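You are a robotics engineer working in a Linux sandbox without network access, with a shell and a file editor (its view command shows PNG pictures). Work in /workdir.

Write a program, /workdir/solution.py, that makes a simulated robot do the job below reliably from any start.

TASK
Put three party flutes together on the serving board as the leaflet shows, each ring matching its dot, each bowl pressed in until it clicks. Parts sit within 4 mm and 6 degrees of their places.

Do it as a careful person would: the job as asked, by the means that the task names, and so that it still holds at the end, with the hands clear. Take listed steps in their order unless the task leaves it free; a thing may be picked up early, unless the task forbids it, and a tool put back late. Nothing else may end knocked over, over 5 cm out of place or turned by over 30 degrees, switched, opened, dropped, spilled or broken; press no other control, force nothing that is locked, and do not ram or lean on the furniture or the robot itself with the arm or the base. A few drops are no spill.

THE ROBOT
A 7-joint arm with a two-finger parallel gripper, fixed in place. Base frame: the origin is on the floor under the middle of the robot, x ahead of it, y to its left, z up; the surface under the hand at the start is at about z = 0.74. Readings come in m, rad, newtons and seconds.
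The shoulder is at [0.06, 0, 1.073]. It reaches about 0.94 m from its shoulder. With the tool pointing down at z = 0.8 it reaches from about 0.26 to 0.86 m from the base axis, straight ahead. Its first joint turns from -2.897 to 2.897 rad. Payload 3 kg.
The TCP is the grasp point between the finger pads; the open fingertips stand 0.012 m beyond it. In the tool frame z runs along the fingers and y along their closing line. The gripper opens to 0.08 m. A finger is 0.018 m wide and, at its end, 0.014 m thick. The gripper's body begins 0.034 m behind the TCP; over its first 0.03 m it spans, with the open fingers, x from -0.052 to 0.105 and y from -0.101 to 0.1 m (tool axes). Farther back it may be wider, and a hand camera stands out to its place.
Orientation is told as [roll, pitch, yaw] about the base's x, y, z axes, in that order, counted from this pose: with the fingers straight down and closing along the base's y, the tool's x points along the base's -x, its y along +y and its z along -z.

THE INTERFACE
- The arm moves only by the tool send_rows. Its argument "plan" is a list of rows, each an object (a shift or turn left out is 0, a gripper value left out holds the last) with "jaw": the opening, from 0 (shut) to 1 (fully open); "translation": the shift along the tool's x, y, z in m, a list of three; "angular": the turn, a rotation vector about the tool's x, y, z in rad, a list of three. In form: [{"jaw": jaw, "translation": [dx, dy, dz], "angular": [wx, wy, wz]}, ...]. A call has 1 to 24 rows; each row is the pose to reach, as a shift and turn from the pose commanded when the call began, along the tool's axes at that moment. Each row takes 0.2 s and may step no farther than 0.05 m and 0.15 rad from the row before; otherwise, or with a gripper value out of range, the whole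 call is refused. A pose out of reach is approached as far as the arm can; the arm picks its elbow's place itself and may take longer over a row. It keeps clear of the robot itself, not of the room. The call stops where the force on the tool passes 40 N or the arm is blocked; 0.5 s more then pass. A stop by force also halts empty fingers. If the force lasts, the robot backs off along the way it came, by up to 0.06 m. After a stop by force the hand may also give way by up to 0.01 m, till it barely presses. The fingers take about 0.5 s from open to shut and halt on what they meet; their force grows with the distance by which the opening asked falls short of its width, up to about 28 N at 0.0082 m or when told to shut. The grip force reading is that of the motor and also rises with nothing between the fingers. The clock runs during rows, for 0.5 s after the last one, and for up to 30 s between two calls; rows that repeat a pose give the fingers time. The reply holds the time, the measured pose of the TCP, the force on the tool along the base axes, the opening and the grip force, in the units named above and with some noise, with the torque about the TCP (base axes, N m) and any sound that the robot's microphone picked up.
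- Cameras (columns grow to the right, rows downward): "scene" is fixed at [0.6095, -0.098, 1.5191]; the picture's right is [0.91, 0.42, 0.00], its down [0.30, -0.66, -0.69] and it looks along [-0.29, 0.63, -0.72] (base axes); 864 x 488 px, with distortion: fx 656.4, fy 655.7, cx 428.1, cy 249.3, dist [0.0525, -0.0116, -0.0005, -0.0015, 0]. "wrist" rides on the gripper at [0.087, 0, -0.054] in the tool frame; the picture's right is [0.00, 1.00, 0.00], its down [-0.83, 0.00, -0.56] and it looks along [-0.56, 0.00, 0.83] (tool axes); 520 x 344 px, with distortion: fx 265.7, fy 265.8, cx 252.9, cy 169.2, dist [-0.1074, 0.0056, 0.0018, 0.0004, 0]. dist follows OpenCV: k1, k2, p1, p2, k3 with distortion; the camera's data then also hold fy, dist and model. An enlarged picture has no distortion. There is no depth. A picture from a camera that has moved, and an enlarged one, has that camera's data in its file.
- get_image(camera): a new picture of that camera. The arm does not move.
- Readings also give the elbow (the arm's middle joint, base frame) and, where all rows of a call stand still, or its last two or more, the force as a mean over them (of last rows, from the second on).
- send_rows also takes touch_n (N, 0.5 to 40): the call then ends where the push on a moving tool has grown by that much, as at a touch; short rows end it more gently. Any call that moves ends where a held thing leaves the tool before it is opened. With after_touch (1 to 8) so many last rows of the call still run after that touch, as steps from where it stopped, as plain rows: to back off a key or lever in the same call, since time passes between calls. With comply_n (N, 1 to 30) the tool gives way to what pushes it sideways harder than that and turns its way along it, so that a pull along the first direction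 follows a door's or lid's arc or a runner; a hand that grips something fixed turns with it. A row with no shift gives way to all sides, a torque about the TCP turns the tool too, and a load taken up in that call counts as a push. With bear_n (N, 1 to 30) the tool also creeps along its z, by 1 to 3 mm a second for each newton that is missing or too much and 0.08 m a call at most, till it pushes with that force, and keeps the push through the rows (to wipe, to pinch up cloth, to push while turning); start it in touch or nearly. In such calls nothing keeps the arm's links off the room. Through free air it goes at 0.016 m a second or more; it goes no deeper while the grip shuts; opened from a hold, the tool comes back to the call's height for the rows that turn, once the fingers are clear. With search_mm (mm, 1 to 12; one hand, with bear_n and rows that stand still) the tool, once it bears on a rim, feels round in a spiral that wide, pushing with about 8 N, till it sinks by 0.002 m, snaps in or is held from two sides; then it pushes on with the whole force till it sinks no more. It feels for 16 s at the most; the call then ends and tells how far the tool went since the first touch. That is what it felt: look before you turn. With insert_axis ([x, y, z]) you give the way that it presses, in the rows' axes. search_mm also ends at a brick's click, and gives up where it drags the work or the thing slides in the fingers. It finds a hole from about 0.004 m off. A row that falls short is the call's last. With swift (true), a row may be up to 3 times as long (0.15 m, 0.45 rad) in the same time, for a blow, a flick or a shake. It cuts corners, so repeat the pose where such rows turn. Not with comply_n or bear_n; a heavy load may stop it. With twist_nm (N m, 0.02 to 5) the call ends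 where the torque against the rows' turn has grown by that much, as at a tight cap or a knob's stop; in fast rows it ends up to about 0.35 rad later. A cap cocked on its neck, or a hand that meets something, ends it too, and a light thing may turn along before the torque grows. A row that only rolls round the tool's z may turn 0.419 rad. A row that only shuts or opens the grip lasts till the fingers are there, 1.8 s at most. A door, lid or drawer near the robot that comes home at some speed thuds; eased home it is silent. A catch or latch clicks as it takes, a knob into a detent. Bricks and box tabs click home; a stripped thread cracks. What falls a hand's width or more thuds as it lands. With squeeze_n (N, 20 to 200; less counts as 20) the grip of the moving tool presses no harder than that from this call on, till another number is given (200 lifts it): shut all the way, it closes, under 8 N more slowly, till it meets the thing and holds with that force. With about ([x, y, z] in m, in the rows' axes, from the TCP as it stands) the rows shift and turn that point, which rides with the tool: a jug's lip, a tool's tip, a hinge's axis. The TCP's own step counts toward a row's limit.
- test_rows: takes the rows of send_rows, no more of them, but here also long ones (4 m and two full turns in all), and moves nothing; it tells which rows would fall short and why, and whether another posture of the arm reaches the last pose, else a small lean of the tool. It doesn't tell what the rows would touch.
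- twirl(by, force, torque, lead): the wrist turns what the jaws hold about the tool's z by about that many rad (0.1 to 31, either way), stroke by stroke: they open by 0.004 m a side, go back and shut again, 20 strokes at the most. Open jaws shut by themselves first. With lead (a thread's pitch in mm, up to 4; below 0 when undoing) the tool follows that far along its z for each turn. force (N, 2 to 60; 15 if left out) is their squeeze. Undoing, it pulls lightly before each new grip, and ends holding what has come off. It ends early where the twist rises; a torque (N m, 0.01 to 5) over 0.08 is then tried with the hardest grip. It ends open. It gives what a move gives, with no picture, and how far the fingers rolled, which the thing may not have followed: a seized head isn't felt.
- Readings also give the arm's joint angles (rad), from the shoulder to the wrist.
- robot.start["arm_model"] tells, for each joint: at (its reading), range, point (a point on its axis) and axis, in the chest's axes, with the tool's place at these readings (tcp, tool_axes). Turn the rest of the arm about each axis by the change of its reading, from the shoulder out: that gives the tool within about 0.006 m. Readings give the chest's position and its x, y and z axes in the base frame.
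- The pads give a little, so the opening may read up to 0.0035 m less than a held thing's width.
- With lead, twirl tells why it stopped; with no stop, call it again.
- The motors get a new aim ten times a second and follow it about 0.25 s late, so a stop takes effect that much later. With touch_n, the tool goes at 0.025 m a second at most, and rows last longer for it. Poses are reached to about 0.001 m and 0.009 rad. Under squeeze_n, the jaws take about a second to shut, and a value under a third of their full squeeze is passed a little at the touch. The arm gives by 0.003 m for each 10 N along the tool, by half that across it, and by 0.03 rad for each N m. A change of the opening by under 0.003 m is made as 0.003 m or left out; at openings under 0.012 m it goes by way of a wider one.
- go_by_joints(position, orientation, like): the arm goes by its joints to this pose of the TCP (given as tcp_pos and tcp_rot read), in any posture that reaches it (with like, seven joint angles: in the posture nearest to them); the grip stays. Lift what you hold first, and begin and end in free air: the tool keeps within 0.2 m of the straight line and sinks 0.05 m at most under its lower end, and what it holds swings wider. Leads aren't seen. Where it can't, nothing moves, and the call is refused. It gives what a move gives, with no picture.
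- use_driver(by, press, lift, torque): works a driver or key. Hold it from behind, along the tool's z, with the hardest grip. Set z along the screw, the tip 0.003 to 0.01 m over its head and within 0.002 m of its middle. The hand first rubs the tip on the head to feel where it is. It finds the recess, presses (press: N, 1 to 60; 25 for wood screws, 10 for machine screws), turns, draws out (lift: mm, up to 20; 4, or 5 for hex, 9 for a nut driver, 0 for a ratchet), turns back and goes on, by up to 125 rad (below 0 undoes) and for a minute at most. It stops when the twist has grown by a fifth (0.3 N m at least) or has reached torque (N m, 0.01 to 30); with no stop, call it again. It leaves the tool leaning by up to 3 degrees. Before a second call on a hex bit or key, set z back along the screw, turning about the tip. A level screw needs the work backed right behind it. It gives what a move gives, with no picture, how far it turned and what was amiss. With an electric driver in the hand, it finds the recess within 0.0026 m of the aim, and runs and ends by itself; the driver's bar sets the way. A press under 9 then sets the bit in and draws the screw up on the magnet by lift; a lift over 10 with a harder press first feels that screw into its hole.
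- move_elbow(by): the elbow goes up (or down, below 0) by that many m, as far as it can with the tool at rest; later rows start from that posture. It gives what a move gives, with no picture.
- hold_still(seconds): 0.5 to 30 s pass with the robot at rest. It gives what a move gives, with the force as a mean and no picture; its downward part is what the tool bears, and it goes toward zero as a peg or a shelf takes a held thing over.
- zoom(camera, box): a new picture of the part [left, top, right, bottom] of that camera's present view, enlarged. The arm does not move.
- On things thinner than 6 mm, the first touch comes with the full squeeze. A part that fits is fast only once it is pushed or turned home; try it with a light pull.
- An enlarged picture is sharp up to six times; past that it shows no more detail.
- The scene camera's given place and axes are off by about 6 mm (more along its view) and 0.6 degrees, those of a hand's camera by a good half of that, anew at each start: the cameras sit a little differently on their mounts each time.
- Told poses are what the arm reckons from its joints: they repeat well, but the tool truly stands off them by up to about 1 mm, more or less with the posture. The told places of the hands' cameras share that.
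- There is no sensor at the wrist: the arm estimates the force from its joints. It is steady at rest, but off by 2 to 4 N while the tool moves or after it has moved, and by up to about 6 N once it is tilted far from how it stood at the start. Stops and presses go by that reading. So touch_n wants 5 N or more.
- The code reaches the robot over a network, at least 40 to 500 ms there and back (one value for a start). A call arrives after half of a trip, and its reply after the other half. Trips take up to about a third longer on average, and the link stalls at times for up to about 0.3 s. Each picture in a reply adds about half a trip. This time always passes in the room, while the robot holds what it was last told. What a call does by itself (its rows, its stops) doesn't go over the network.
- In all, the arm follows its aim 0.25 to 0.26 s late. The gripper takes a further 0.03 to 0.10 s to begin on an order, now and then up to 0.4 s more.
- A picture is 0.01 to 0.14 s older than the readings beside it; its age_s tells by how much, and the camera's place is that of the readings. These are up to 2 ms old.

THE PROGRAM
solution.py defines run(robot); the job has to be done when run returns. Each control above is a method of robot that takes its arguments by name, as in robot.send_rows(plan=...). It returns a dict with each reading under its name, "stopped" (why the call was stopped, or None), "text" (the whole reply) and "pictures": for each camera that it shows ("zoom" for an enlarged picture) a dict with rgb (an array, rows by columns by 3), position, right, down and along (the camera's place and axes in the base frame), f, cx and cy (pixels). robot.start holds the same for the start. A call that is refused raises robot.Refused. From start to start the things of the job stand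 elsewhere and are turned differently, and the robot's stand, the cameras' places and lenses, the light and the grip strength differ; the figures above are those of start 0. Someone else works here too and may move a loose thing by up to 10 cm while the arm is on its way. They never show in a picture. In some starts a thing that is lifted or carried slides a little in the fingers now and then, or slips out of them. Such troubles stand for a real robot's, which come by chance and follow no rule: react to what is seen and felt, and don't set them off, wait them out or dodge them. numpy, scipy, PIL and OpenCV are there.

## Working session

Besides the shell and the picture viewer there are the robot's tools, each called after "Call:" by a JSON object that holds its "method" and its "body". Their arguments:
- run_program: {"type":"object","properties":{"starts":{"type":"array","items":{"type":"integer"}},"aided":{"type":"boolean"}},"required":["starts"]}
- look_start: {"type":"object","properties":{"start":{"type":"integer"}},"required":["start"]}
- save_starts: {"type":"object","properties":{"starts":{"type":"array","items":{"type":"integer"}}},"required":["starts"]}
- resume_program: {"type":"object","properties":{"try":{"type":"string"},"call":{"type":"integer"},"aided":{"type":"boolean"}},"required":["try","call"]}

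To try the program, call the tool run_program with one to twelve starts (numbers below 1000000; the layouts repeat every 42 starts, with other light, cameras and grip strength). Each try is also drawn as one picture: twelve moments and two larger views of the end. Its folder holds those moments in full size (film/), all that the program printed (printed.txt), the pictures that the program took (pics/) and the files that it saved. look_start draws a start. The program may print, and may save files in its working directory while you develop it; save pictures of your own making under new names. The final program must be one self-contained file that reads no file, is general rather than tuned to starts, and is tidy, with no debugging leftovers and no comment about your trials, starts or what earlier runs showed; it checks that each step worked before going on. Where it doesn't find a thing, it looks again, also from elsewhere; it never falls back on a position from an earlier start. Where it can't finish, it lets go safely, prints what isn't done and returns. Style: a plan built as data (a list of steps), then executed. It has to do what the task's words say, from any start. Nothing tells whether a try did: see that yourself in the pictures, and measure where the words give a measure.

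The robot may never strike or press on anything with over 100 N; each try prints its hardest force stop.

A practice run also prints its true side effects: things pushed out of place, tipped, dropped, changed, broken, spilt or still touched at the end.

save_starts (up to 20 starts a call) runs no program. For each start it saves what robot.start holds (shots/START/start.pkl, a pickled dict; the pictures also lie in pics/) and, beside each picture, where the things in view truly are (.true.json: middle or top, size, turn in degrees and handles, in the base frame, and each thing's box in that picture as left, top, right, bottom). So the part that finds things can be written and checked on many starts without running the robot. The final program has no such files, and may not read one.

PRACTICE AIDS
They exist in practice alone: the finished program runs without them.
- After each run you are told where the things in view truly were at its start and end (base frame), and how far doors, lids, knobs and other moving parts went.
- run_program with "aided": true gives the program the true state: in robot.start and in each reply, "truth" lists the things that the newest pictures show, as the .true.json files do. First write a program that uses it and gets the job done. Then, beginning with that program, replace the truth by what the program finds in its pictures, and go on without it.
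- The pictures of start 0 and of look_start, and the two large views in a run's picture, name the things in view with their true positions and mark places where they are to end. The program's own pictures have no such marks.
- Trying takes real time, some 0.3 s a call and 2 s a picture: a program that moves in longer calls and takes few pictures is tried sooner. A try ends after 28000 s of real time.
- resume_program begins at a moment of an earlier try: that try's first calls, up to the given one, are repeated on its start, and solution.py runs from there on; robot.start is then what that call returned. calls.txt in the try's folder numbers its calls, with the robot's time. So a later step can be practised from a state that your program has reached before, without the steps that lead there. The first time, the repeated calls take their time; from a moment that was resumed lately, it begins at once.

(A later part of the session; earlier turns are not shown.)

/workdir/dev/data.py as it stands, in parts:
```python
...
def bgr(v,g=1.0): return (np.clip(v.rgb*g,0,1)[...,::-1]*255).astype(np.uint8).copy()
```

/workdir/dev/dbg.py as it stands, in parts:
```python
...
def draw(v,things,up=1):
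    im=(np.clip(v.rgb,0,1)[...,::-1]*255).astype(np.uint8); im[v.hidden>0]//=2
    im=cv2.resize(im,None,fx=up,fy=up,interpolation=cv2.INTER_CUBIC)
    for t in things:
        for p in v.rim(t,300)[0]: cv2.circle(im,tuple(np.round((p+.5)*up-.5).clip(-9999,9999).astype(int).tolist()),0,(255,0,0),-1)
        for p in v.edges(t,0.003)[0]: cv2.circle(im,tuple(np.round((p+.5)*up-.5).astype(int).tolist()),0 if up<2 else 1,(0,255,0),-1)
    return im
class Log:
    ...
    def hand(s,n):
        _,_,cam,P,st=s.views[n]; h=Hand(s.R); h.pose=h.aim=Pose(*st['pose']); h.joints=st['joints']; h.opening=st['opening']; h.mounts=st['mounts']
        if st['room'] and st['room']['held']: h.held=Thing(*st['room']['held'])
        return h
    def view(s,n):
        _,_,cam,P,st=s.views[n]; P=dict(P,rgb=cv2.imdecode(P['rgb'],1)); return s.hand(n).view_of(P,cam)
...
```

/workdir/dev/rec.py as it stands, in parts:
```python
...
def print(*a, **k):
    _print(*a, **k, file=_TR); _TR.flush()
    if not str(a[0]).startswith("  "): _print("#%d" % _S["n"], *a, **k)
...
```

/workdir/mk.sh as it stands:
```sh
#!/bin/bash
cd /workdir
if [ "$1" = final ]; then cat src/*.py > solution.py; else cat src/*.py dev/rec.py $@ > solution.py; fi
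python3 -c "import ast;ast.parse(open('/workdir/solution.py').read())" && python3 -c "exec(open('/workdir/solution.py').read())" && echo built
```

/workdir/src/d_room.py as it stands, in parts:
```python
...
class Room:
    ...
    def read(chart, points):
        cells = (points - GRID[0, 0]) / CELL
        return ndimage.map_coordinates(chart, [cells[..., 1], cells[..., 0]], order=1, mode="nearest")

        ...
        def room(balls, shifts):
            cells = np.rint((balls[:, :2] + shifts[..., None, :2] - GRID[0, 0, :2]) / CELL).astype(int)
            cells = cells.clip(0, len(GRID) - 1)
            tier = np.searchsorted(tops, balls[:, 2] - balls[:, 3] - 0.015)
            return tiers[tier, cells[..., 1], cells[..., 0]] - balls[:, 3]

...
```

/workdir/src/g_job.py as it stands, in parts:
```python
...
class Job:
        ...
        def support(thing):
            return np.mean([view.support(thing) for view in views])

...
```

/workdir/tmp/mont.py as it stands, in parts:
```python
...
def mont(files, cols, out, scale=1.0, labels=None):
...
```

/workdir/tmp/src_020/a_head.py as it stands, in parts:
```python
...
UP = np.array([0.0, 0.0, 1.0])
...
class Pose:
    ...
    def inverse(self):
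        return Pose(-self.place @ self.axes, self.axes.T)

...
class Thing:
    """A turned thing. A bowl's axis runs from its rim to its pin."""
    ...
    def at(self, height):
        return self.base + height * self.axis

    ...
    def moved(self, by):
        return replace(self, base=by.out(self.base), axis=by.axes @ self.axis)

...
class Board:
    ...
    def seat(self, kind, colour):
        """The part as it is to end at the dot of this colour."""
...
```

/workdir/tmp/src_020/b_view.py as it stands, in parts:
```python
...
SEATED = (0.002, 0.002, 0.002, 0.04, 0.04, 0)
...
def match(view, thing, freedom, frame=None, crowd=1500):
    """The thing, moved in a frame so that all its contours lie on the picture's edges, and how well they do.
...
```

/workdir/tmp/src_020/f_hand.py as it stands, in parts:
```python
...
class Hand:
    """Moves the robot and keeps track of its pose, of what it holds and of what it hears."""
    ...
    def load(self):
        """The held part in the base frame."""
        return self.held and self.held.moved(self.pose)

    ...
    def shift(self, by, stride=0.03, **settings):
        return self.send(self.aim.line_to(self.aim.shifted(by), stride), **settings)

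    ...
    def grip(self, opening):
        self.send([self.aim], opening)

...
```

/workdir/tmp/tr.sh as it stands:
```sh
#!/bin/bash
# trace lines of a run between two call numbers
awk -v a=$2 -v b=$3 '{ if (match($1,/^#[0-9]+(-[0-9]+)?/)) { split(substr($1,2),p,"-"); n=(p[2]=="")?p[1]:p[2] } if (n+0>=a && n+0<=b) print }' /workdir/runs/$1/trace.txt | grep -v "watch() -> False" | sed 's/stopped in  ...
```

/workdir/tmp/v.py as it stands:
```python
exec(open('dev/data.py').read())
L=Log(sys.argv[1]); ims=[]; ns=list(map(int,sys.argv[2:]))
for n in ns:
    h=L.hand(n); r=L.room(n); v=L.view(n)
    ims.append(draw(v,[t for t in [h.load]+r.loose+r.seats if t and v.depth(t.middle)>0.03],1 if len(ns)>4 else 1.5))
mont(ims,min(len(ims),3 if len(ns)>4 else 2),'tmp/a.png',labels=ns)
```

View /workdir/runs/020_start71/film.png

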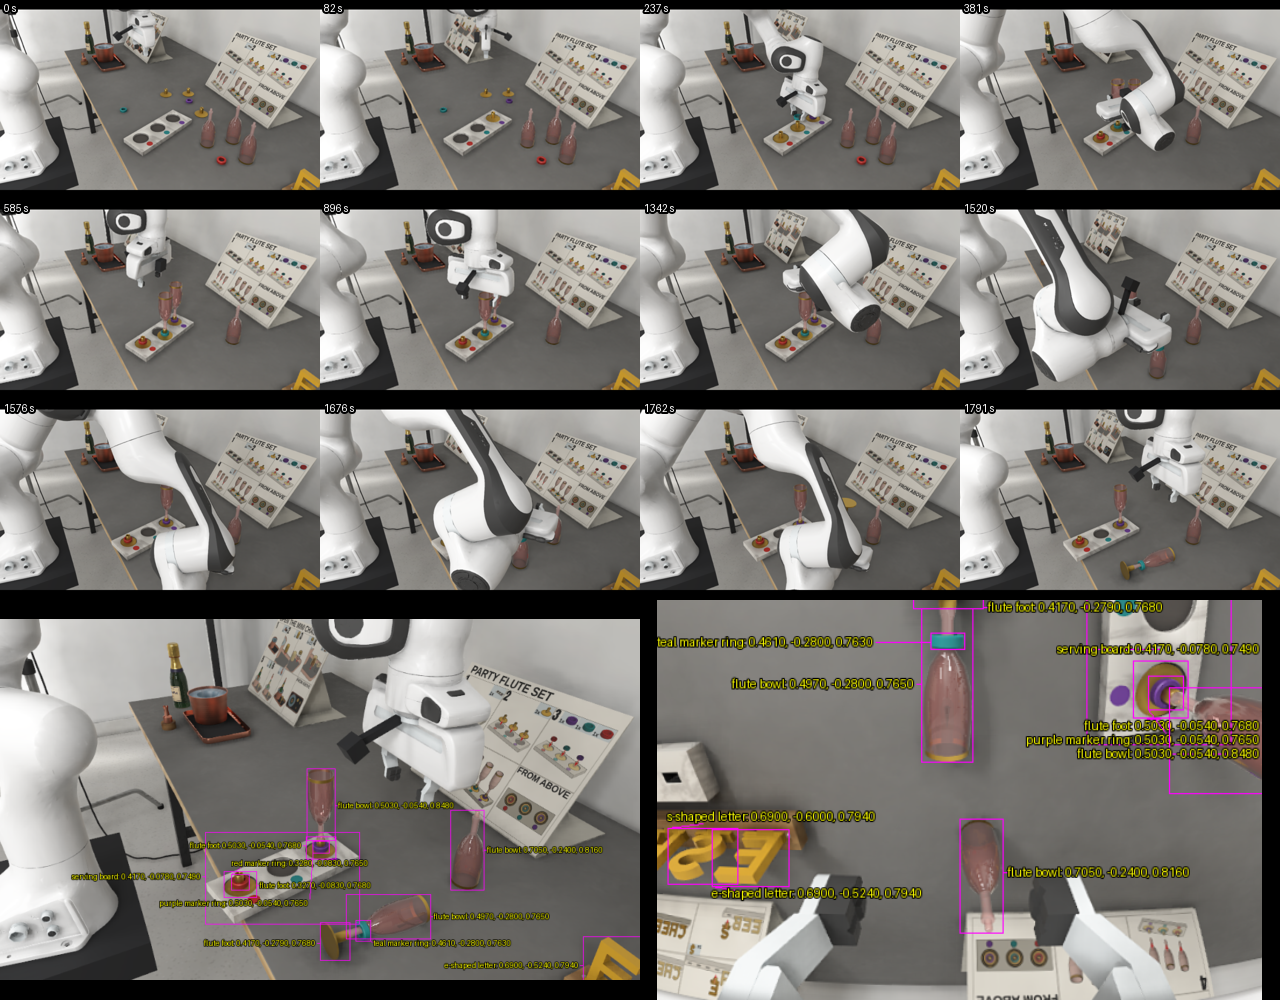

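```bash
cd /workdir && cat tmp/t16.py; python3 tmp/t16.py 020_start71 248 279; grep -n "board \[" runs/020_start71/trace.txt | cut -c1-220; tmp/tr.sh 020_start71 265 278 | head; python3 - <<'EOF'
exec(open('/workdir/dev/data.py').read())
L=Log('020_start71'); print([(k,L.views[k][2]) for k in sorted(L.views) if 225<k<300])
EOF
```

```text
exec(open('dev/data.py').read())
run,a,b=sys.argv[1],int(sys.argv[2]),int(sys.argv[3])
L=Log(run)
for m in range(a,b):
    c=L.calls[m]
    print(m,c[2][:6],c[3],c[4].get('tcp_pos'),c[4].get('tcp_rot'),c[4].get('grip_width'),'F',c[4].get('ft_force'),'T',c[4].get('torque'),c[4].get('heard'))
248 send_r {'touch_n': 14} [0.487, -0.0668, 0.8978] [2.032, -1.571, -0.459] 0.0452 F [0.3, 0.7, -0.1] T [0.26, -0.2, 0.15] None
249 get_im {'camera': 'wrist'} None None None F None T None None
250 send_r {'touch_n': 14} [0.4883, -0.0645, 0.8824] [2.039, -1.571, -0.464] 0.0452 F [-0.1, 0.9, 0.9] T [0.0, -0.11, 0.25] None
251 send_r {'touch_n': 14} [0.4879, -0.0654, 0.8822] [1.997, -1.571, -0.424] 0.0452 F [0.0, 1.9, 0.3] T [0.08, -0.08, 0.21] None
252 send_r {'touch_n': 14} [0.4879, -0.0653, 0.8835] [1.965, -1.571, -0.393] 0.0452 F [1.1, 2.3, -0.2] T [0.02, -0.05, 0.28] None
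253 send_r {'touch_n': 14} [0.4871, -0.0648, 0.8821] [2.067, -1.569, -0.492] 0.0452 F [1.7, 1.6, 0.1] T [0.02, -0.01, 0.45] None
254 send_r {'touch_n': 7} [0.487, -0.064, 0.867] [1.489, -1.569, 0.084] 0.0454 F [0.5, 3.6, 2.2] T [-0.06, 0.01, 0.29] None
255 send_r {} [0.4873, -0.064, 0.8668] [0.878, -1.567, 0.693] 0.0454 F [-1.7, 4.7, 7.6] T [-0.01, 0.17, 0.09] None
256 send_r {} [0.4872, -0.0639, 0.8668] [0.431, -1.567, 1.14] 0.0454 F [-1.0, 5.0, 12.6] T [-0.04, 0.13, 0.15] None
257 send_r {} [0.4874, -0.0638, 0.8667] [0.497, -1.566, 1.073] 0.0454 F [-0.5, 4.0, 15.8] T [-0.03, 0.1, 0.15] None
258 send_r {} [0.4875, -0.0636, 0.8665] [0.562, -1.564, 1.009] 0.0454 F [-1.5, 5.0, 22.5] T [-0.12, 0.19, 0.11] None
259 send_r {} [0.4874, -0.0635, 0.8664] [0.373, -1.564, 1.195] 0.0454 F [-1.1, 5.9, 25.8] T [-0.16, 0.19, 0.07] None
260 send_r {} [0.4876, -0.0634, 0.8663] [0.506, -1.562, 1.063] 0.0454 F [-1.6, 6.1, 29.1] T [-0.15, 0.3, 0.08] None
261 send_r {} [0.4877, -0.0626, 0.8655] [0.312, -1.551, 1.256] 0.0454 F [-1.5, 7.5, 34.5] T [-0.38, 0.33, 0.17] snap
262 send_r {} [0.4868, -0.0639, 0.8664] [-0.017, -1.564, 1.59] 0.0454 F [2.0, 6.1, 5.9] T [0.09, -0.12, 0.37] None
263 send_r {} [0.4873, -0.0639, 0.8664] [-0.649, -1.566, 2.22] 0.061 F [3.3, 3.5, 0.4] T [0.14, -0.31, 0.43] None
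264 send_r {} [0.487, -0.1251, 0.8755] [0.249, -1.566, 1.321] 0.0613 F [1.4, 3.9, -0.3] T [0.25, -0.18, 0.55] None
265 get_im {'camera': 'wrist'} None None None F None T None None
266 send_r {} [0.4869, -0.1254, 1.0548] [0.346, -1.562, 1.227] 0.0613 F [0.6, 3.0, -0.6] T [0.2, -0.22, 0.19] None
267 send_r {} [0.501, -0.104, 1.0259] [0.002, 0.33, 1.895] 0.0799 F [-1.6, 2.7, 0.3] T [-0.55, -0.25, 0.17] None
268 send_r {} [0.5011, -0.1041, 1.026] [0.002, 0.328, 1.894] 0.0799 F [-1.4, 3.0, 0.8] T [-0.54, -0.21, 0.15] None
269 get_im {'camera': 'wrist'} None None None F None T None None
270 send_r {} [0.5223, -0.0757, 1.0257] [0.007, 0.33, 3.096] 0.0799 F [-1.2, 2.8, 0.4] T [-0.33, -0.19, -0.15] None
271 send_r {} [0.5224, -0.0757, 1.026] [0.007, 0.33, 3.093] 0.0799 F [-0.6, 3.0, 0.1] T [-0.41, -0.1, -0.19] None
272 get_im {'camera': 'wrist'} None None None F None T None None
273 send_r {} [0.4669, -0.0944, 1.0256] [-0.005, 0.326, 0.688] 0.0799 F [0.8, 1.1, -1.1] T [-0.18, 0.02, 0.22] None
274 send_r {} [0.4669, -0.0944, 1.0257] [-0.004, 0.326, 0.693] 0.0799 F [0.7, 1.2, -1.1] T [-0.19, 0.01, 0.23] None
275 get_im {'camera': 'wrist'} None None None F None T None None
276 send_r {} [0.5367, -0.2483, 1.1434] [-0.004, 0.319, -0.436] 0.0799 F [-1.6, 1.0, -0.6] T [0.0, -0.14, 0.08] None
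277 send_r {} [0.5367, -0.248, 1.1431] [-0.003, 0.319, -0.434] 0.0799 F [-1.6, 1.3, -0.3] T [-0.02, -0.13, 0.12] None
278 get_im {'camera': 'wrist'} None None None F None T None None
8:   #10-24 t=40 cpu=3.1 calibrate_wrist() -> None [ 0.0018  0.0024 -0.0041 -0.0055 -0.0015  0.0018] board [ 0.491  -0.0739  0.758 ] 18.45 ('red', 'teal', 'purple')
151:   #265-278 t=425 cpu=4.0 inspect_board() -> None board [ 0.4856 -0.1004  0.758 ] 20.99 ('red', 'teal', 'purple')
192:   #352-355 t=557 cpu=2.2 inspect_board() -> None board [ 0.4856 -0.1004  0.758 ] 20.99 ('red', 'teal', 'purple')
233:   #427-430 t=688 cpu=2.2 inspect_board() -> None board [ 0.4856 -0.1004  0.758 ] 20.99 ('red', 'teal', 'purple')
271:   #497-500 t=808 cpu=2.0 inspect_board() -> None board [ 0.4856 -0.1004  0.758 ] 20.99 ('red', 'teal', 'purple')
312:   #570-573 t=939 cpu=2.1 inspect_board() -> None board [ 0.4856 -0.1004  0.758 ] 20.99 ('red', 'teal', 'purple')
353:   #647-650 t=1073 cpu=2.0 inspect_board() -> None board [ 0.4856 -0.1004  0.758 ] 20.99 ('red', 'teal', 'purple')
391:   #717-720 t=1192 cpu=2.1 inspect_board() -> None board [ 0.4856 -0.1004  0.758 ] 20.99 ('red', 'teal', 'purple')
435:   #796-799 t=1334 cpu=1.9 inspect_board() -> None board [ 0.4856 -0.1004  0.758 ] 20.99 ('red', 'teal', 'purple')
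500:   #940-945 t=1508 cpu=2.2 inspect_board() -> None board [ 0.4621 -0.0869  0.758 ] 14.92 ('red', 'teal', 'purple')
542:   #990-995 t=1599 cpu=2.1 inspect_board() -> None board [ 0.4465 -0.0809  0.758 ] 12.14 ('red', 'teal', 'purple')
570:   #1024-1029 t=1665 cpu=2.0 inspect_board() -> None board [ 0.4465 -0.0809  0.758 ] 12.14 ('red', 'teal', 'purple')
#265-265 t=400 cpu=0.6 sits(view, ('bowl', 'teal')) -> None 
#229-265 t=400 fit_part(bowl, teal) RAISED
put the bowl at the teal dot: the bowl was not seen in its place
#265-265 t=400 cpu=0.2 plan([100]) -> Route(joints=False n=21 rise=6 z=[ 0.1  -0.3  -0.95]) 
#269-269 t=409 cpu=0.2 plan([100]) -> Route(joints=False n=14 rise=0 z=[ 0.32 -0.02 -0.95]) 
#272-272 t=414 cpu=0.3 plan([100]) -> Route(joints=False n=20 rise=0 z=[-0.25 -0.21 -0.95]) 
#275-275 t=420 cpu=0.2 plan([100]) -> Route(joints=False n=13 rise=0 z=[-0.29  0.13 -0.95]) 
#278-278 t=425 cpu=0.0 sits(view, ('bowl', 'red')) -> False 
#278-278 t=425 cpu=0.7 sits(view, ('bowl', 'teal')) -> None 
#278-278 t=425 cpu=0.7 sits(view, ('bowl', 'purple')) -> True 
[(229, 'wrist'), (233, 'scene'), (234, 'wrist'), (237, 'wrist'), (246, 'scene'), (249, 'wrist'), (265, 'wrist'), (269, 'wrist'), (272, 'wrist'), (275, 'wrist'), (278, 'wrist'), (281, 'wrist'), (284, 'wrist'), (288, 'wrist'), (292, 'wrist'), (295, 'wrist'), (298, 'wrist')]
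```

```bash
cd /workdir && python3 tmp/v.py 020_start71 246 249 265 269 272 278; python3 tmp/t16.py 020_start71 218 230
```

```text
218 send_r {'touch_n': 14} [0.571, -0.0376, 0.8978] [-0.623, -1.571, 2.061] 0.043 F [0.7, 2.0, -0.5] T [0.13, -0.13, 0.03] None
219 get_im {'camera': 'wrist'} None None None F None T None None
220 send_r {'touch_n': 14} [0.5711, -0.0377, 0.886] [-0.777, -1.571, 2.215] 0.043 F [0.6, 3.1, -0.4] T [0.13, -0.06, 0.18] None
221 send_r {'touch_n': 7} [0.5712, -0.0374, 0.8703] [-0.772, -1.571, 2.21] 0.043 F [-1.0, 3.0, 1.6] T [-0.11, -0.18, 0.03] None
222 send_r {} [0.5713, -0.0374, 0.87] [-0.878, -1.57, 2.316] 0.043 F [-1.3, 2.9, 6.6] T [-0.11, -0.14, 0.01] None
223 send_r {} [0.5717, -0.0374, 0.8699] [-1.112, -1.571, 2.55] 0.043 F [-1.5, 2.7, 9.6] T [-0.1, -0.15, 0.02] None
224 send_r {} [0.5715, -0.037, 0.8698] [-1.326, -1.567, 2.765] 0.043 F [-1.0, 2.1, 11.8] T [-0.03, -0.19, -0.01] None
225 send_r {} [0.5716, -0.0369, 0.8687] [1.288, -1.571, 0.15] 0.043 F [-2.9, 1.8, 16.3] T [-0.03, 0.06, 0.05] snap
226 send_r {} [0.5712, -0.0368, 0.869] [-1.489, -1.571, 2.929] 0.043 F [0.2, 3.1, 4.0] T [0.15, -0.19, 0.01] None
227 send_r {} [0.5712, -0.0369, 0.8679] [-1.515, -1.571, 2.953] 0.0589 F [0.4, 3.5, 0.4] T [0.12, -0.16, 0.11] None
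228 send_r {} [0.5628, -0.0972, 0.8784] [-1.321, -1.571, 2.76] 0.0589 F [0.9, 2.5, 0.0] T [0.17, 0.03, 0.16] None
229 get_im {'camera': 'wrist'} None None None F None T None None
```

View /workdir/tmp/a.png

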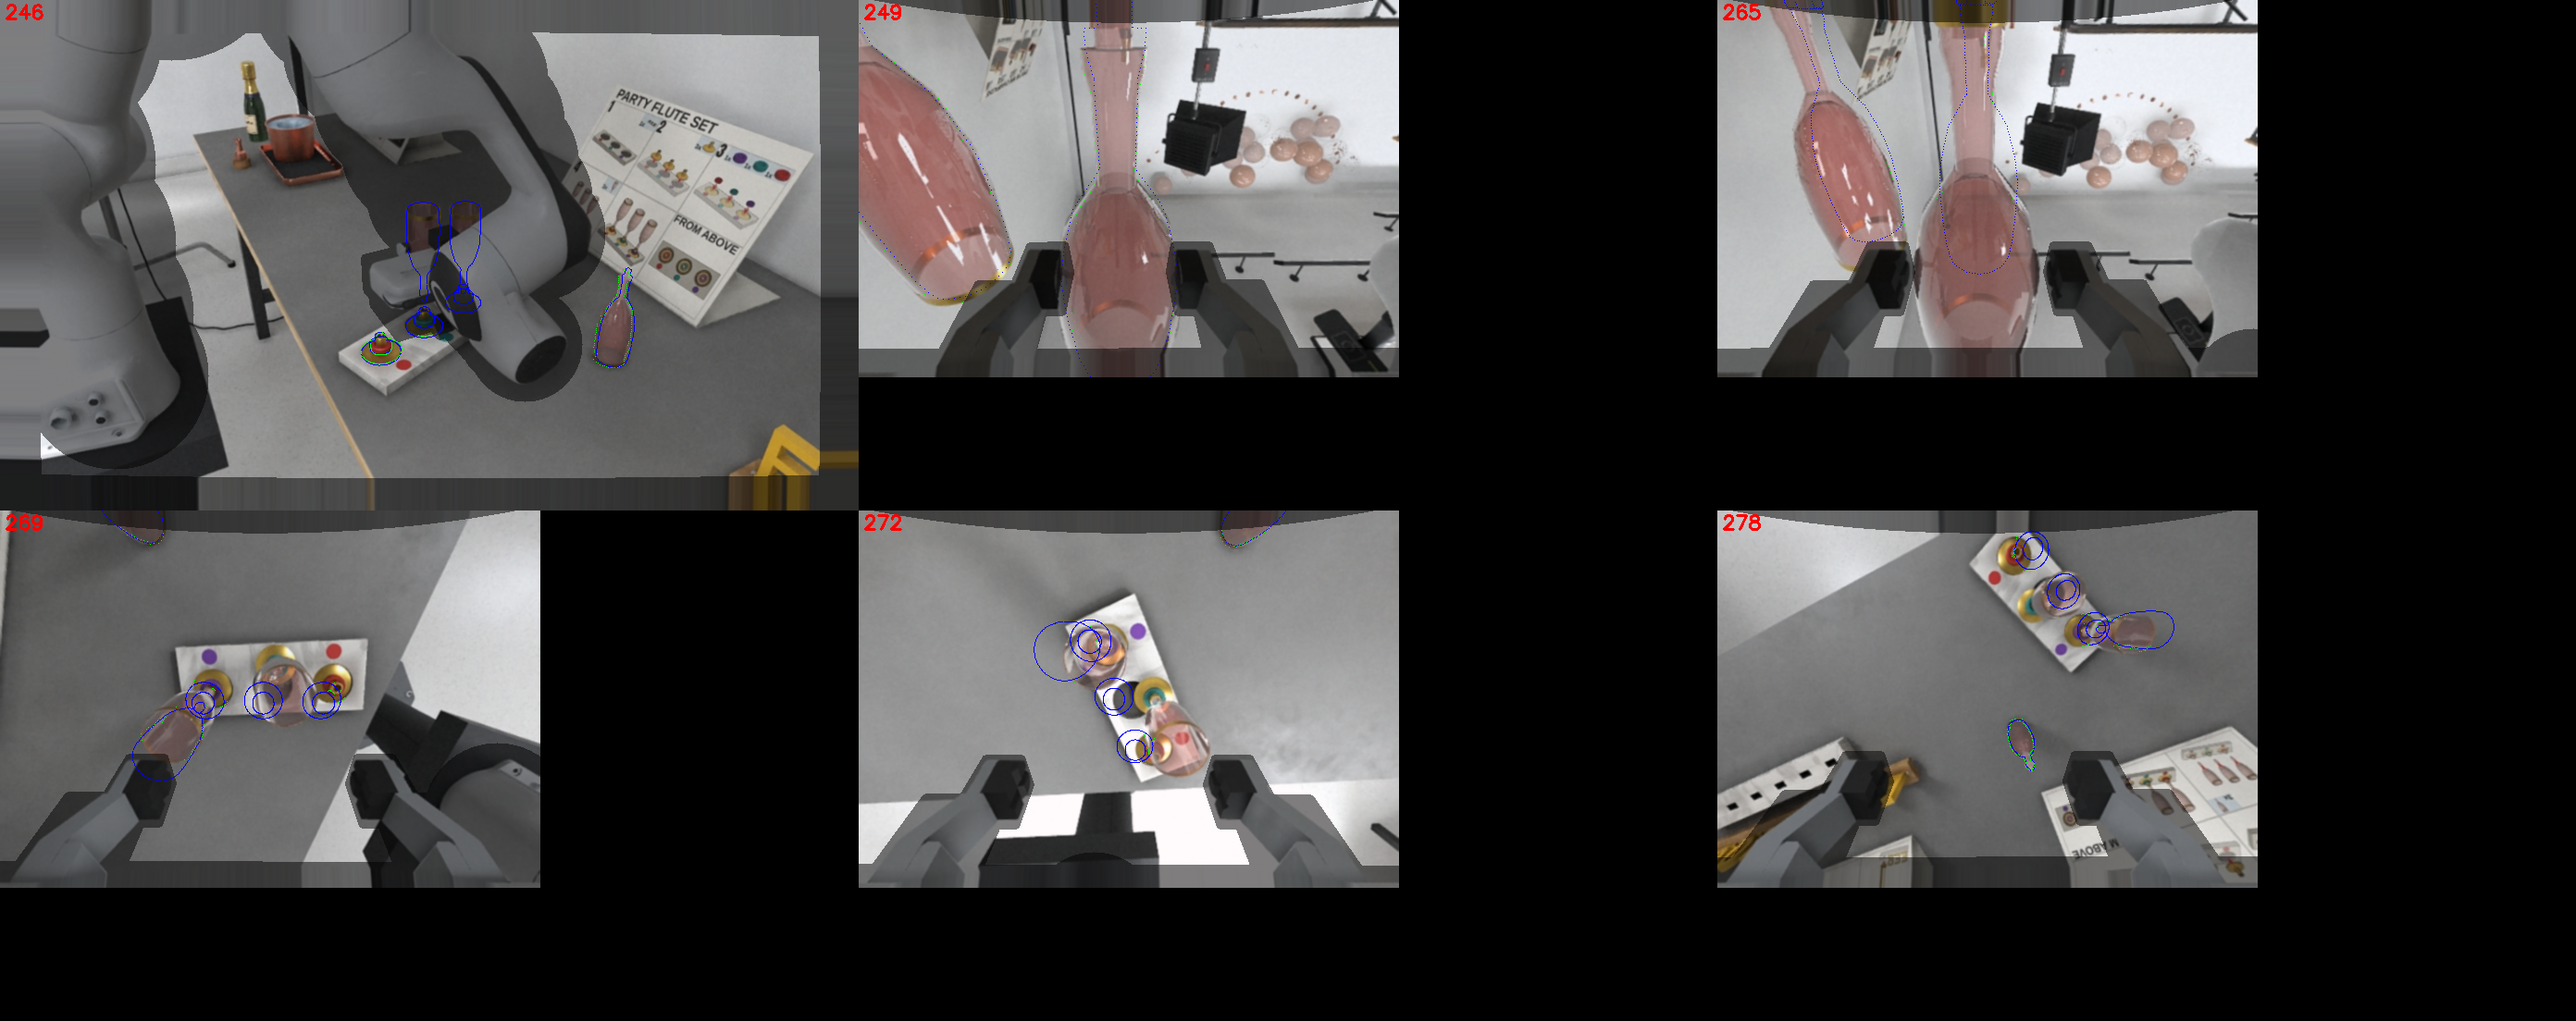

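```bash
cd /workdir && cat > tmp/t20.py <<'EOF'
import pickle,glob,sys,numpy as np
np.set_printoptions(precision=2,suppress=True,linewidth=200)
from scipy.spatial.transform import Rotation
for d in sorted(sum([glob.glob(f'/workdir/runs/{r}_*') for r in sys.argv[1:]],[])):
    try: L=pickle.load(open(d+'/log.pkl','rb'))
    except Exception: continue
    C=[e for e in L if e[0]=='call' and 'grip_width' in e[4] and e[4]['grip_width'] is not None]
    for i,e in enumerate(C):
        if e[4].get('heard')=='snap' and e[4]['grip_width']>0.04:
            j=i
            while C[j][4]['grip_width']<0.05: j-=1
            k=i
            while k<len(C)-2 and C[k][4]['grip_width']<0.05: k+=1
            R=Rotation.from_euler('xyz',C[k][4]['tcp_rot']).as_matrix()@np.diag([-1,1,-1])
            F=lambda m: np.array(C[m][4]['ft_force'])@R
            print(d[-11:],e[1],'w %.4f %.4f %.4f'%(C[j+1][4]['grip_width'],C[j+2][4]['grip_width'],e[4]['grip_width']),'gf %.0f %.0f'%(C[j+2][4]['gripper_force'],e[4]['gripper_force']),'Fsnap %.0f'%e[4]['ft_force'][2],'open %.4f %.1f'%(C[k][4]['grip_width'],C[k][4]['gripper_force']),F(k),F(k+1))
EOF
python3 tmp/t20.py 017 020 | cut -c1-150; python3 - <<'EOF'
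import pickle
L=pickle.load(open('/workdir/runs/020_start71/log.pkl','rb'))
for e in L:
    if e[0]=='call' and 238<e[1]<268 and e[4].get('grip_width'): print(e[1],e[4]['grip_width'],e[4]['gripper_force'],e[4]['clock'],end=' | ')
EOF
```

```text
017_start30 346 w 0.0426 0.0426 0.0426 gf 41 41 Fsnap 20 open 0.0586 0.0 [ 2.1  -1.81  1.55] [ 2.8  -0.76  3.43]
017_start30 378 w 0.0429 0.0429 0.0429 gf 41 41 Fsnap 18 open 0.0589 0.0 [-2.2  -3.35 -0.99] [-1.8  -2.48 -0.5 ]
017_start33 278 w 0.0450 0.0452 0.0455 gf 34 34 Fsnap 18 open 0.0616 0.0 [-5.8  -3.1   3.86] [-1.29 -2.66  2.29]
017_start33 316 w 0.0434 0.0434 0.0430 gf 33 32 Fsnap 17 open 0.0590 0.0 [-0.5  -2.2   1.69] [-1.8  -1.15  0.45]
017_start42 188 w 0.0435 0.0435 0.0435 gf 23 22 Fsnap 23 open 0.0595 0.1 [-4.    2.75 -1.92] [-4.1   2.68 -2.13]
017_start42 222 w 0.0435 0.0435 0.0435 gf 24 25 Fsnap 20 open 0.0595 0.2 [-0.3  -1.75  1.19] [-0.   -0.88 -0.18]
017_start42 257 w 0.0442 0.0442 0.0442 gf 24 24 Fsnap 20 open 0.0602 0.0 [-1.49 -0.08  2.23] [-2.88 -0.58  2.87]
017_start43 189 w 0.0434 0.0434 0.0434 gf 30 30 Fsnap 19 open 0.0594 0.2 [ 0.2  -0.14 -0.02] [ 0.2   1.18 -0.27]
017_start43 219 w 0.0437 0.0437 0.0437 gf 30 30 Fsnap 19 open 0.0599 0.0 [0.6  2.15 0.22] [ 2.1   1.39 -0.18]
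017_start43 249 w 0.0434 0.0434 0.0434 gf 29 29 Fsnap 11 open 0.0594 0.1 [1.49 0.61 0.8 ] [1.49 2.21 1.3 ]
017_start44 207 w 0.0436 0.0434 0.0434 gf 30 30 Fsnap 24 open 0.0594 0.0 [-2.3  -1.83 -0.75] [-2.5  -0.15 -0.37]
017_start44 240 w 0.0432 0.0432 0.0432 gf 30 30 Fsnap 22 open 0.0592 0.1 [-3.1  -0.84 -0.11] [-3.5  -0.52  1.78]
017_start44 274 w 0.0436 0.0436 0.0436 gf 29 30 Fsnap 28 open 0.0596 0.0 [-4.7  -2.63 -0.54] [-3.7  -1.4   0.17]
017_start46 215 w 0.0407 0.0407 0.0407 gf 41 40 Fsnap 19 open 0.0566 0.0 [-2.01  0.6  -2.19] [-2.6   0.2  -1.29]
017_start46 261 w 0.0418 0.0418 0.0418 gf 42 41 Fsnap 20 open 0.0578 0.2 [-3.02  4.16  3.25] [-2.82  3.52  2.12]
017_start46 292 w 0.0429 0.0429 0.0429 gf 42 42 Fsnap 21 open 0.0589 0.0 [-3.61  3.25  1.55] [-1.51  1.26  1.2 ]
017_start48 206 w 0.0437 0.0437 0.0437 gf 32 31 Fsnap 17 open 0.0598 0.0 [0.8  1.03 0.82] [ 0.3   1.72 -0.4 ]
017_start48 243 w 0.0432 0.0432 0.0430 gf 33 32 Fsnap 16 open 0.0590 0.1 [ 0.01 -3.9  -0.79] [ 0.91 -3.3  -0.68]
017_start48 274 w 0.0439 0.0439 0.0439 gf 32 32 Fsnap 19 open 0.0600 0.1 [ 0.4  -2.54 -2.07] [ 0.9  -3.74 -0.73]
017_start50 228 w 0.0432 0.0432 0.0432 gf 38 37 Fsnap 16 open 0.0592 0.0 [ 2.7   1.58 -4.52] [ 3.7   0.4  -2.08]
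017_start50 263 w 0.0435 0.0432 0.0432 gf 38 38 Fsnap 15 open 0.0592 0.2 [ 3.4   4.1  -1.71] [ 5.9   4.16 -2.24]
017_start50 295 w 0.0429 0.0429 0.0429 gf 38 38 Fsnap 12 open 0.0589 0.0 [4.89 4.58 0.59] [6.79 4.52 1.08]
017_start52 219 w 0.0436 0.0436 0.0433 gf 43 42 Fsnap 18 open 0.0594 0.1 [-4.1  0.5  0.9] [-1.5  1.2  0.8]
017_start52 251 w 0.0427 0.0427 0.0427 gf 42 43 Fsnap 19 open 0.0587 0.1 [-5.4  3.5  0.2] [-0.5  2.3 -0.3]
017_start52 284 w 0.0431 0.0431 0.0431 gf 44 43 Fsnap 24 open 0.0592 0.0 [-1.01  1.01 -0.07] [-1.6   0.86  0.32]
017_start54 211 w 0.0427 0.0427 0.0427 gf 43 43 Fsnap 17 open 0.0585 0.0 [-2.1   3.06  0.18] [-3.    2.04  1.6 ]
017_start54 244 w 0.0427 0.0427 0.0427 gf 44 44 Fsnap 17 open 0.0587 0.1 [ 1.4  -1.41 -1.42] [ 2.59  1.78 -1.21]
017_start54 281 w 0.0427 0.0425 0.0425 gf 43 42 Fsnap 14 open 0.0585 0.1 [ 1.7   2.33 -0.79] [ 1.9  -0.98  1.56]
017_start55 196 w 0.0436 0.0436 0.0436 gf 32 32 Fsnap 18 open 0.0595 0.2 [-0.2  -3.61 -0.77] [ 0.6  -4.49  1.03]
017_start55 226 w 0.0436 0.0436 0.0436 gf 31 31 Fsnap 16 open 0.0595 0.0 [-1.39 -4.4   0.34] [-0.39 -3.59  1.23]
017_start55 259 w 0.0436 0.0436 0.0434 gf 32 32 Fsnap 18 open 0.0595 0.0 [-1.3  -2.25 -1.01] [-1.1  -2.52 -1.48]
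017_start56 218 w 0.0434 0.0434 0.0434 gf 42 42 Fsnap 22 open 0.0592 0.0 [-0.1  -2.09 -4.01] [ 0.5  -2.68 -4.09]
017_start56 271 w 0.0436 0.0436 0.0436 gf 42 42 Fsnap 22 open 0.0596 0.1 [-0.38 -3.87 -0.94] [ 0.63 -4.16 -1.97]
017_start56 320 w 0.0430 0.0428 0.0428 gf 41 41 Fsnap 2 open 0.0588 0.1 [-0.2  -5.21 -1.61] [-0.2  -3.97 -2.67]
020_start67 244 w 0.0433 0.0433 0.0433 gf 41 41 Fsnap 12 open 0.0592 0.0 [ 4.29  1.1  -3.31] [ 3.69  2.13 -2.71]
020_start67 276 w 0.0430 0.0430 0.0430 gf 41 41 Fsnap 24 open 0.0589 0.2 [ 0.69 -0.67 -3.52] [ 2.39 -1.16 -1.52]
020_start67 309 w 0.0424 0.0424 0.0424 gf 40 40 Fsnap 16 open 0.0585 0.0 [ 1.08  1.25 -2.72] [ 4.77 -0.   -5.19]
020_start68 206 w 0.0435 0.0435 0.0431 gf 39 37 Fsnap 16 open 0.0591 0.1 [ 1.1  -3.58  0.59] [ 0.5  -3.08  1.34]
020_start68 237 w 0.0436 0.0436 0.0436 gf 39 39 Fsnap 12 open 0.0596 0.1 [ 5.   -1.77 -0.48] [ 5.1   0.28 -0.72]
020_start68 269 w 0.0428 0.0428 0.0427 gf 40 40 Fsnap 18 open 0.0587 0.1 [ 4.7  -1.47  1.27] [ 5.1  -0.85  0.61]
020_start70 215 w 0.0435 0.0435 0.0435 gf 36 36 Fsnap 24 open 0.0594 0.0 [-2.5   0.29 -0.61] [-2.8   0.23  0.95]
020_start70 259 w 0.0435 0.0435 0.0435 gf 36 37 Fsnap 22 open 0.0595 0.0 [-0.6   0.6   1.04] [-0.5  -0.19  0.68]
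020_start70 296 w 0.0427 0.0427 0.0427 gf 37 36 Fsnap 23 open 0.0587 0.1 [-0.6   1.14  0.4 ] [-1.6  -0.22  0.52]
020_start71 225 w 0.0431 0.0442 0.0430 gf 0 33 Fsnap 16 open 0.0589 0.1 [-0.4   0.07  3.52] [-0.   -0.56  2.6 ]
020_start71 261 w 0.0431 0.0431 0.0454 gf 33 34 Fsnap 34 open 0.0610 0.1 [-0.4 -3.3  3.5] [ 0.29 -1.4   3.9 ]
020_start73 256 w 0.0434 0.0434 0.0432 gf 42 41 Fsnap 26 open 0.0592 0.0 [-5.6  0.   0.8] [-2.3  -0.69  1.42]
020_start73 293 w 0.0424 0.0422 0.0422 gf 41 41 Fsnap 21 open 0.0582 0.0 [-2.41  0.41  2.29] [-2.31  0.3   1.79]
020_start73 328 w 0.0432 0.0432 0.0432 gf 43 43 Fsnap 25 open 0.0592 0.1 [-1.9  -0.35  1.37] [-1.8  -0.04  1.93]
020_start74 212 w 0.0437 0.0437 0.0437 gf 33 33 Fsnap 20 open 0.0598 0.0 [ 0.19 -2.6   0.99] [ 0.59 -2.7   0.19]
020_start74 244 w 0.0437 0.0437 0.0435 gf 32 31 Fsnap 21 open 0.0593 0.0 [-0.19 -2.8  -0.11] [ 0.11 -2.4  -0.31]
020_start74 274 w 0.0432 0.0432 0.0430 gf 32 32 Fsnap 14 open 0.0589 0.0 [-0.78 -3.64  0.06] [ 0.02 -3.09  0.31]
020_start76 213 w 0.0433 0.0433 0.0437 gf 37 37 Fsnap 18 open 0.0593 0.1 [-1.7   3.08 -1.24] [-1.5   3.27 -1.  ]
020_start76 244 w 0.0441 0.0441 0.0437 gf 36 36 Fsnap 19 open 0.0597 0.1 [-2.09  3.84 -0.44] [-1.39  3.77 -1.01]
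020_start76 279 w 0.0433 0.0433 0.0429 gf 38 36 Fsnap 19 open 0.0589 0.1 [-0.81  3.45  0.95] [-1.81  2.88  1.23]
020_start77 206 w 0.0434 0.0434 0.0434 gf 31 32 Fsnap 17 open 0.0592 0.0 [ 1.42 -4.46  2.54] [ 2.41 -3.12  3.12]
020_start77 243 w 0.0437 0.0437 0.0437 gf 31 32 Fsnap 14 open 0.0595 0.1 [ 3.   -4.31  2.39] [ 3.2  -3.21  2.19]
020_start77 275 w 0.0431 0.0431 0.0431 gf 31 31 Fsnap 19 open 0.0592 0.0 [ 2.7  -4.24  2.49] [ 3.51 -3.86  1.13]
020_start78 192 w 0.0433 0.0433 0.0428 gf 33 33 Fsnap 26 open 0.0588 0.0 [-1.58  5.31 -0.5 ] [-1.88  4.89 -0.5 ]
020_start78 229 w 0.0430 0.0430 0.0430 gf 33 33 Fsnap 25 open 0.0590 0.0 [-4.    1.39  3.9 ] [0.4  2.89 3.41]
020_start78 265 w 0.0441 0.0439 0.0441 gf 33 33 Fsnap 23 open 0.0598 0.0 [-1.89 -0.23  2.6 ] [ 0.11 -1.33  1.75]
020_start79 243 w 0.0425 0.0425 0.0425 gf 37 38 Fsnap 20 open 0.0585 0.0 [2.   0.77 0.76] [1.7  0.02 0.98]
020_start79 277 w 0.0428 0.0428 0.0428 gf 37 37 Fsnap 17 open 0.0587 0.0 [ 2.7  -0.29 -1.3 ] [ 2.2  -0.79 -0.4 ]
020_start79 309 w 0.0430 0.0430 0.0430 gf 38 37 Fsnap 14 open 0.0590 0.1 [ 1.7  -0.99 -1.72] [ 2.   -0.42 -1.88]
020_start80 189 w 0.0438 0.0435 0.0435 gf 24 23 Fsnap 15 open 0.0594 0.0 [ 1.4   4.   -0.59] [ 2.2   4.3  -0.19]
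020_start80 221 w 0.0438 0.0438 0.0435 gf 23 22 Fsnap 19 open 0.0594 0.1 [ 3.2   3.71 -1.38] [ 3.3   3.2  -0.09]
020_start80 252 w 0.0450 0.0450 0.0438 gf 25 21 Fsnap 16 open 0.0594 0.0 [ 3.09  4.67 -0.01] [4.28 5.66 0.15]
020_start81 237 w 0.0436 0.0436 0.0432 gf 26 24 Fsnap 10 open 0.0592 0.1 [ 5.48 -2.14 -6.65] [ 5.15 -0.42 -4.95]
020_start81 268 w 0.0440 0.0438 0.0438 gf 26 26 Fsnap 10 open 0.0598 0.0 [ 5.9  -3.49 -4.1 ] [ 5.1  -2.49 -3.26]
020_start81 300 w 0.0436 0.0436 0.0436 gf 26 26 Fsnap 12 open 0.0596 0.0 [ 5.19 -3.32 -5.36] [ 7.19 -1.78 -3.81]
239 0.0799 0.1 364.1 | 240 0.0799 0.1 364.9 | 241 0.0431 32.7 366.7 | 242 0.0431 32.8 368.2 | 243 0.0449 34.2 373.7 | 244 0.0452 33.9 379.2 | 245 0.0452 34.4 380.8 | 247 0.0452 34.3 382.0 | 248 0.0452 34.2 382.8 | 250 0.0452 34.1 385.3 | 251 0.0452 34.3 386.2 | 252 0.0452 33.8 387.0 | 253 0.0452 34.2 387.9 | 254 0.0454 34.3 390.1 | 255 0.0454 34.3 390.9 | 256 0.0454 34.0 391.8 | 257 0.0454 34.5 392.6 | 258 0.0454 33.8 393.5 | 259 0.0454 34.4 394.3 | 260 0.0454 33.7 395.2 | 261 0.0454 33.6 396.0 | 262 0.0454 34.0 396.9 | 263 0.061 0.1 398.3 | 264 0.0613 0.1 399.8 | 266 0.0613 0.0 402.7 | 267 0.0799 0.0 407.5 | 
```

```bash
cd /workdir && cat > tmp/t21.py <<'EOF'
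exec(open('dev/data.py').read())
L=Log('020_start71'); ims=[]
for n in (249,265):
    h=L.hand(n); v=L.view(n)
    t=Thing('bowl','pink',np.array([-0.0583,0,0.0009]),np.array([1.,0,0])).moved(h.pose)
    f,s=match(v,t,(0.006,0.006,0.006,0.1,0.1,0),crowd=4000)
    g=f.moved(h.pose.inverse()); print(n,s,'world',f.base,f.axis,f.at(0.172),'tool',g.base,g.axis,g.at(0.058))
    ims.append(cv2.resize(bgr(v),None,fx=1.6,fy=1.6)); ims.append(draw(v,[f],1.6))
mont(ims,2,'tmp/a.png')
L=Log('020_start76'); n=248; v=L.view(n); r=L.room(n); seat=r.board.seat('bowl','teal')
f,s=match(v,seat,SEATED); print(f,seat,s,v.support(f))
cv2.imwrite('tmp/b.png',draw(v,[seat],1.5))
EOF
python3 tmp/t21.py
```

```text
249 2.928329577904394 world [ 0.4867 -0.0663  0.9563] [ 0.0034  0.0104 -0.9999] [ 0.4873 -0.0645  0.7843] tool [-0.0585  0.0003  0.0005] [ 0.9999 -0.0033  0.0105] [-0.0005  0.0001  0.0011]
265 3.1130513973436593 world [ 0.4866 -0.1225  0.9302] [ 0.0088  0.0097 -0.9999] [ 0.4881 -0.1208  0.7582] tool [-0.0547  0.0005  0.0023] [ 0.9998 -0.0099  0.0143] [ 0.0033 -0.0001  0.0032]
Thing(kind='bowl', colour='pink', base=array([0.5325, 0.1682, 0.9229]), axis=array([ 0.0102,  0.0044, -0.9999])) Thing(kind='bowl', colour='pink', base=array([0.5368, 0.1698, 0.9233]), axis=array([-0., -0., -1.])) 2.7301413256984266 0.9047619047619048
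```

View /workdir/tmp/a.png

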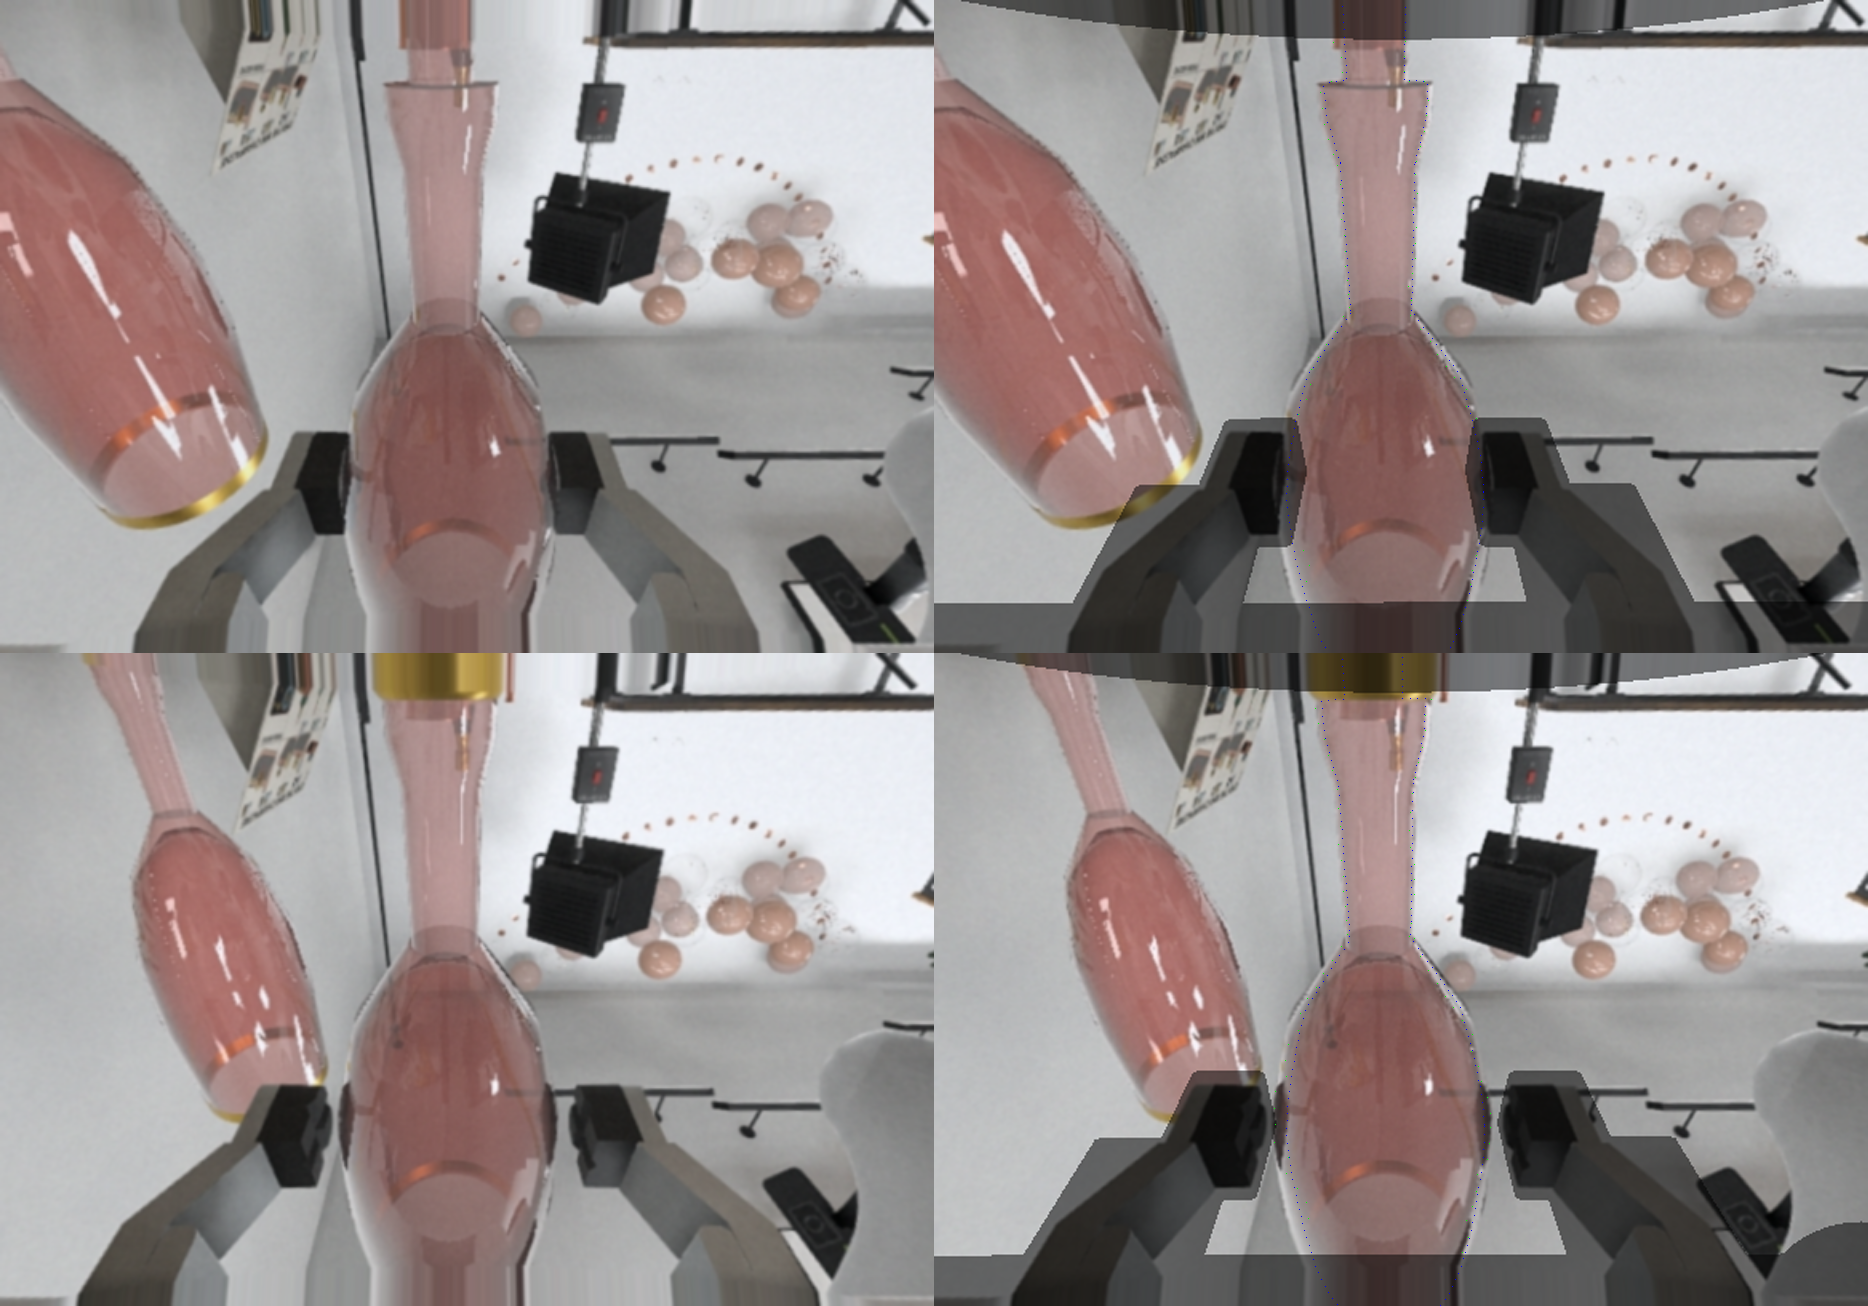

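```bash
cd /workdir && sed -n 258,268p runs/020_start71/calls.txt | cut -c1-150; cat > tmp/probe.py <<'EOF'

def run(robot):
    h=Hand(robot)
    def show(tag):
        r=robot.get_image(camera="wrist")
        b=[(x['name'][-5:],x['centre'],x.get('tilt')) for x in r['truth'] if np.linalg.norm(np.array(x['centre'])[:2]-[0.487,-0.09])<0.06]
        _print(tag,h.pose.place,h.opening,h.force,b)
    show('start')
    h.grip(h.opening+0.016); show('open')
    robot.zoom(camera="wrist",box=[150,200,370,340])
    for k in range(6):
        h.shift(-0.01*h.pose.axes[:,2]+0.0017*UP); show(k)
EOF
./mk.sh tmp/probe.py; rm -f trace.txt
```

```text
258 393.5 s send_rows
259 394.3 s send_rows
260 395.2 s send_rows
261 396.0 s send_rows
262 396.9 s send_rows
263 398.3 s send_rows
264 399.8 s send_rows
265 399.9 s get_image
266 402.7 s send_rows
267 407.5 s send_rows
268 408.6 s send_rows
built
```

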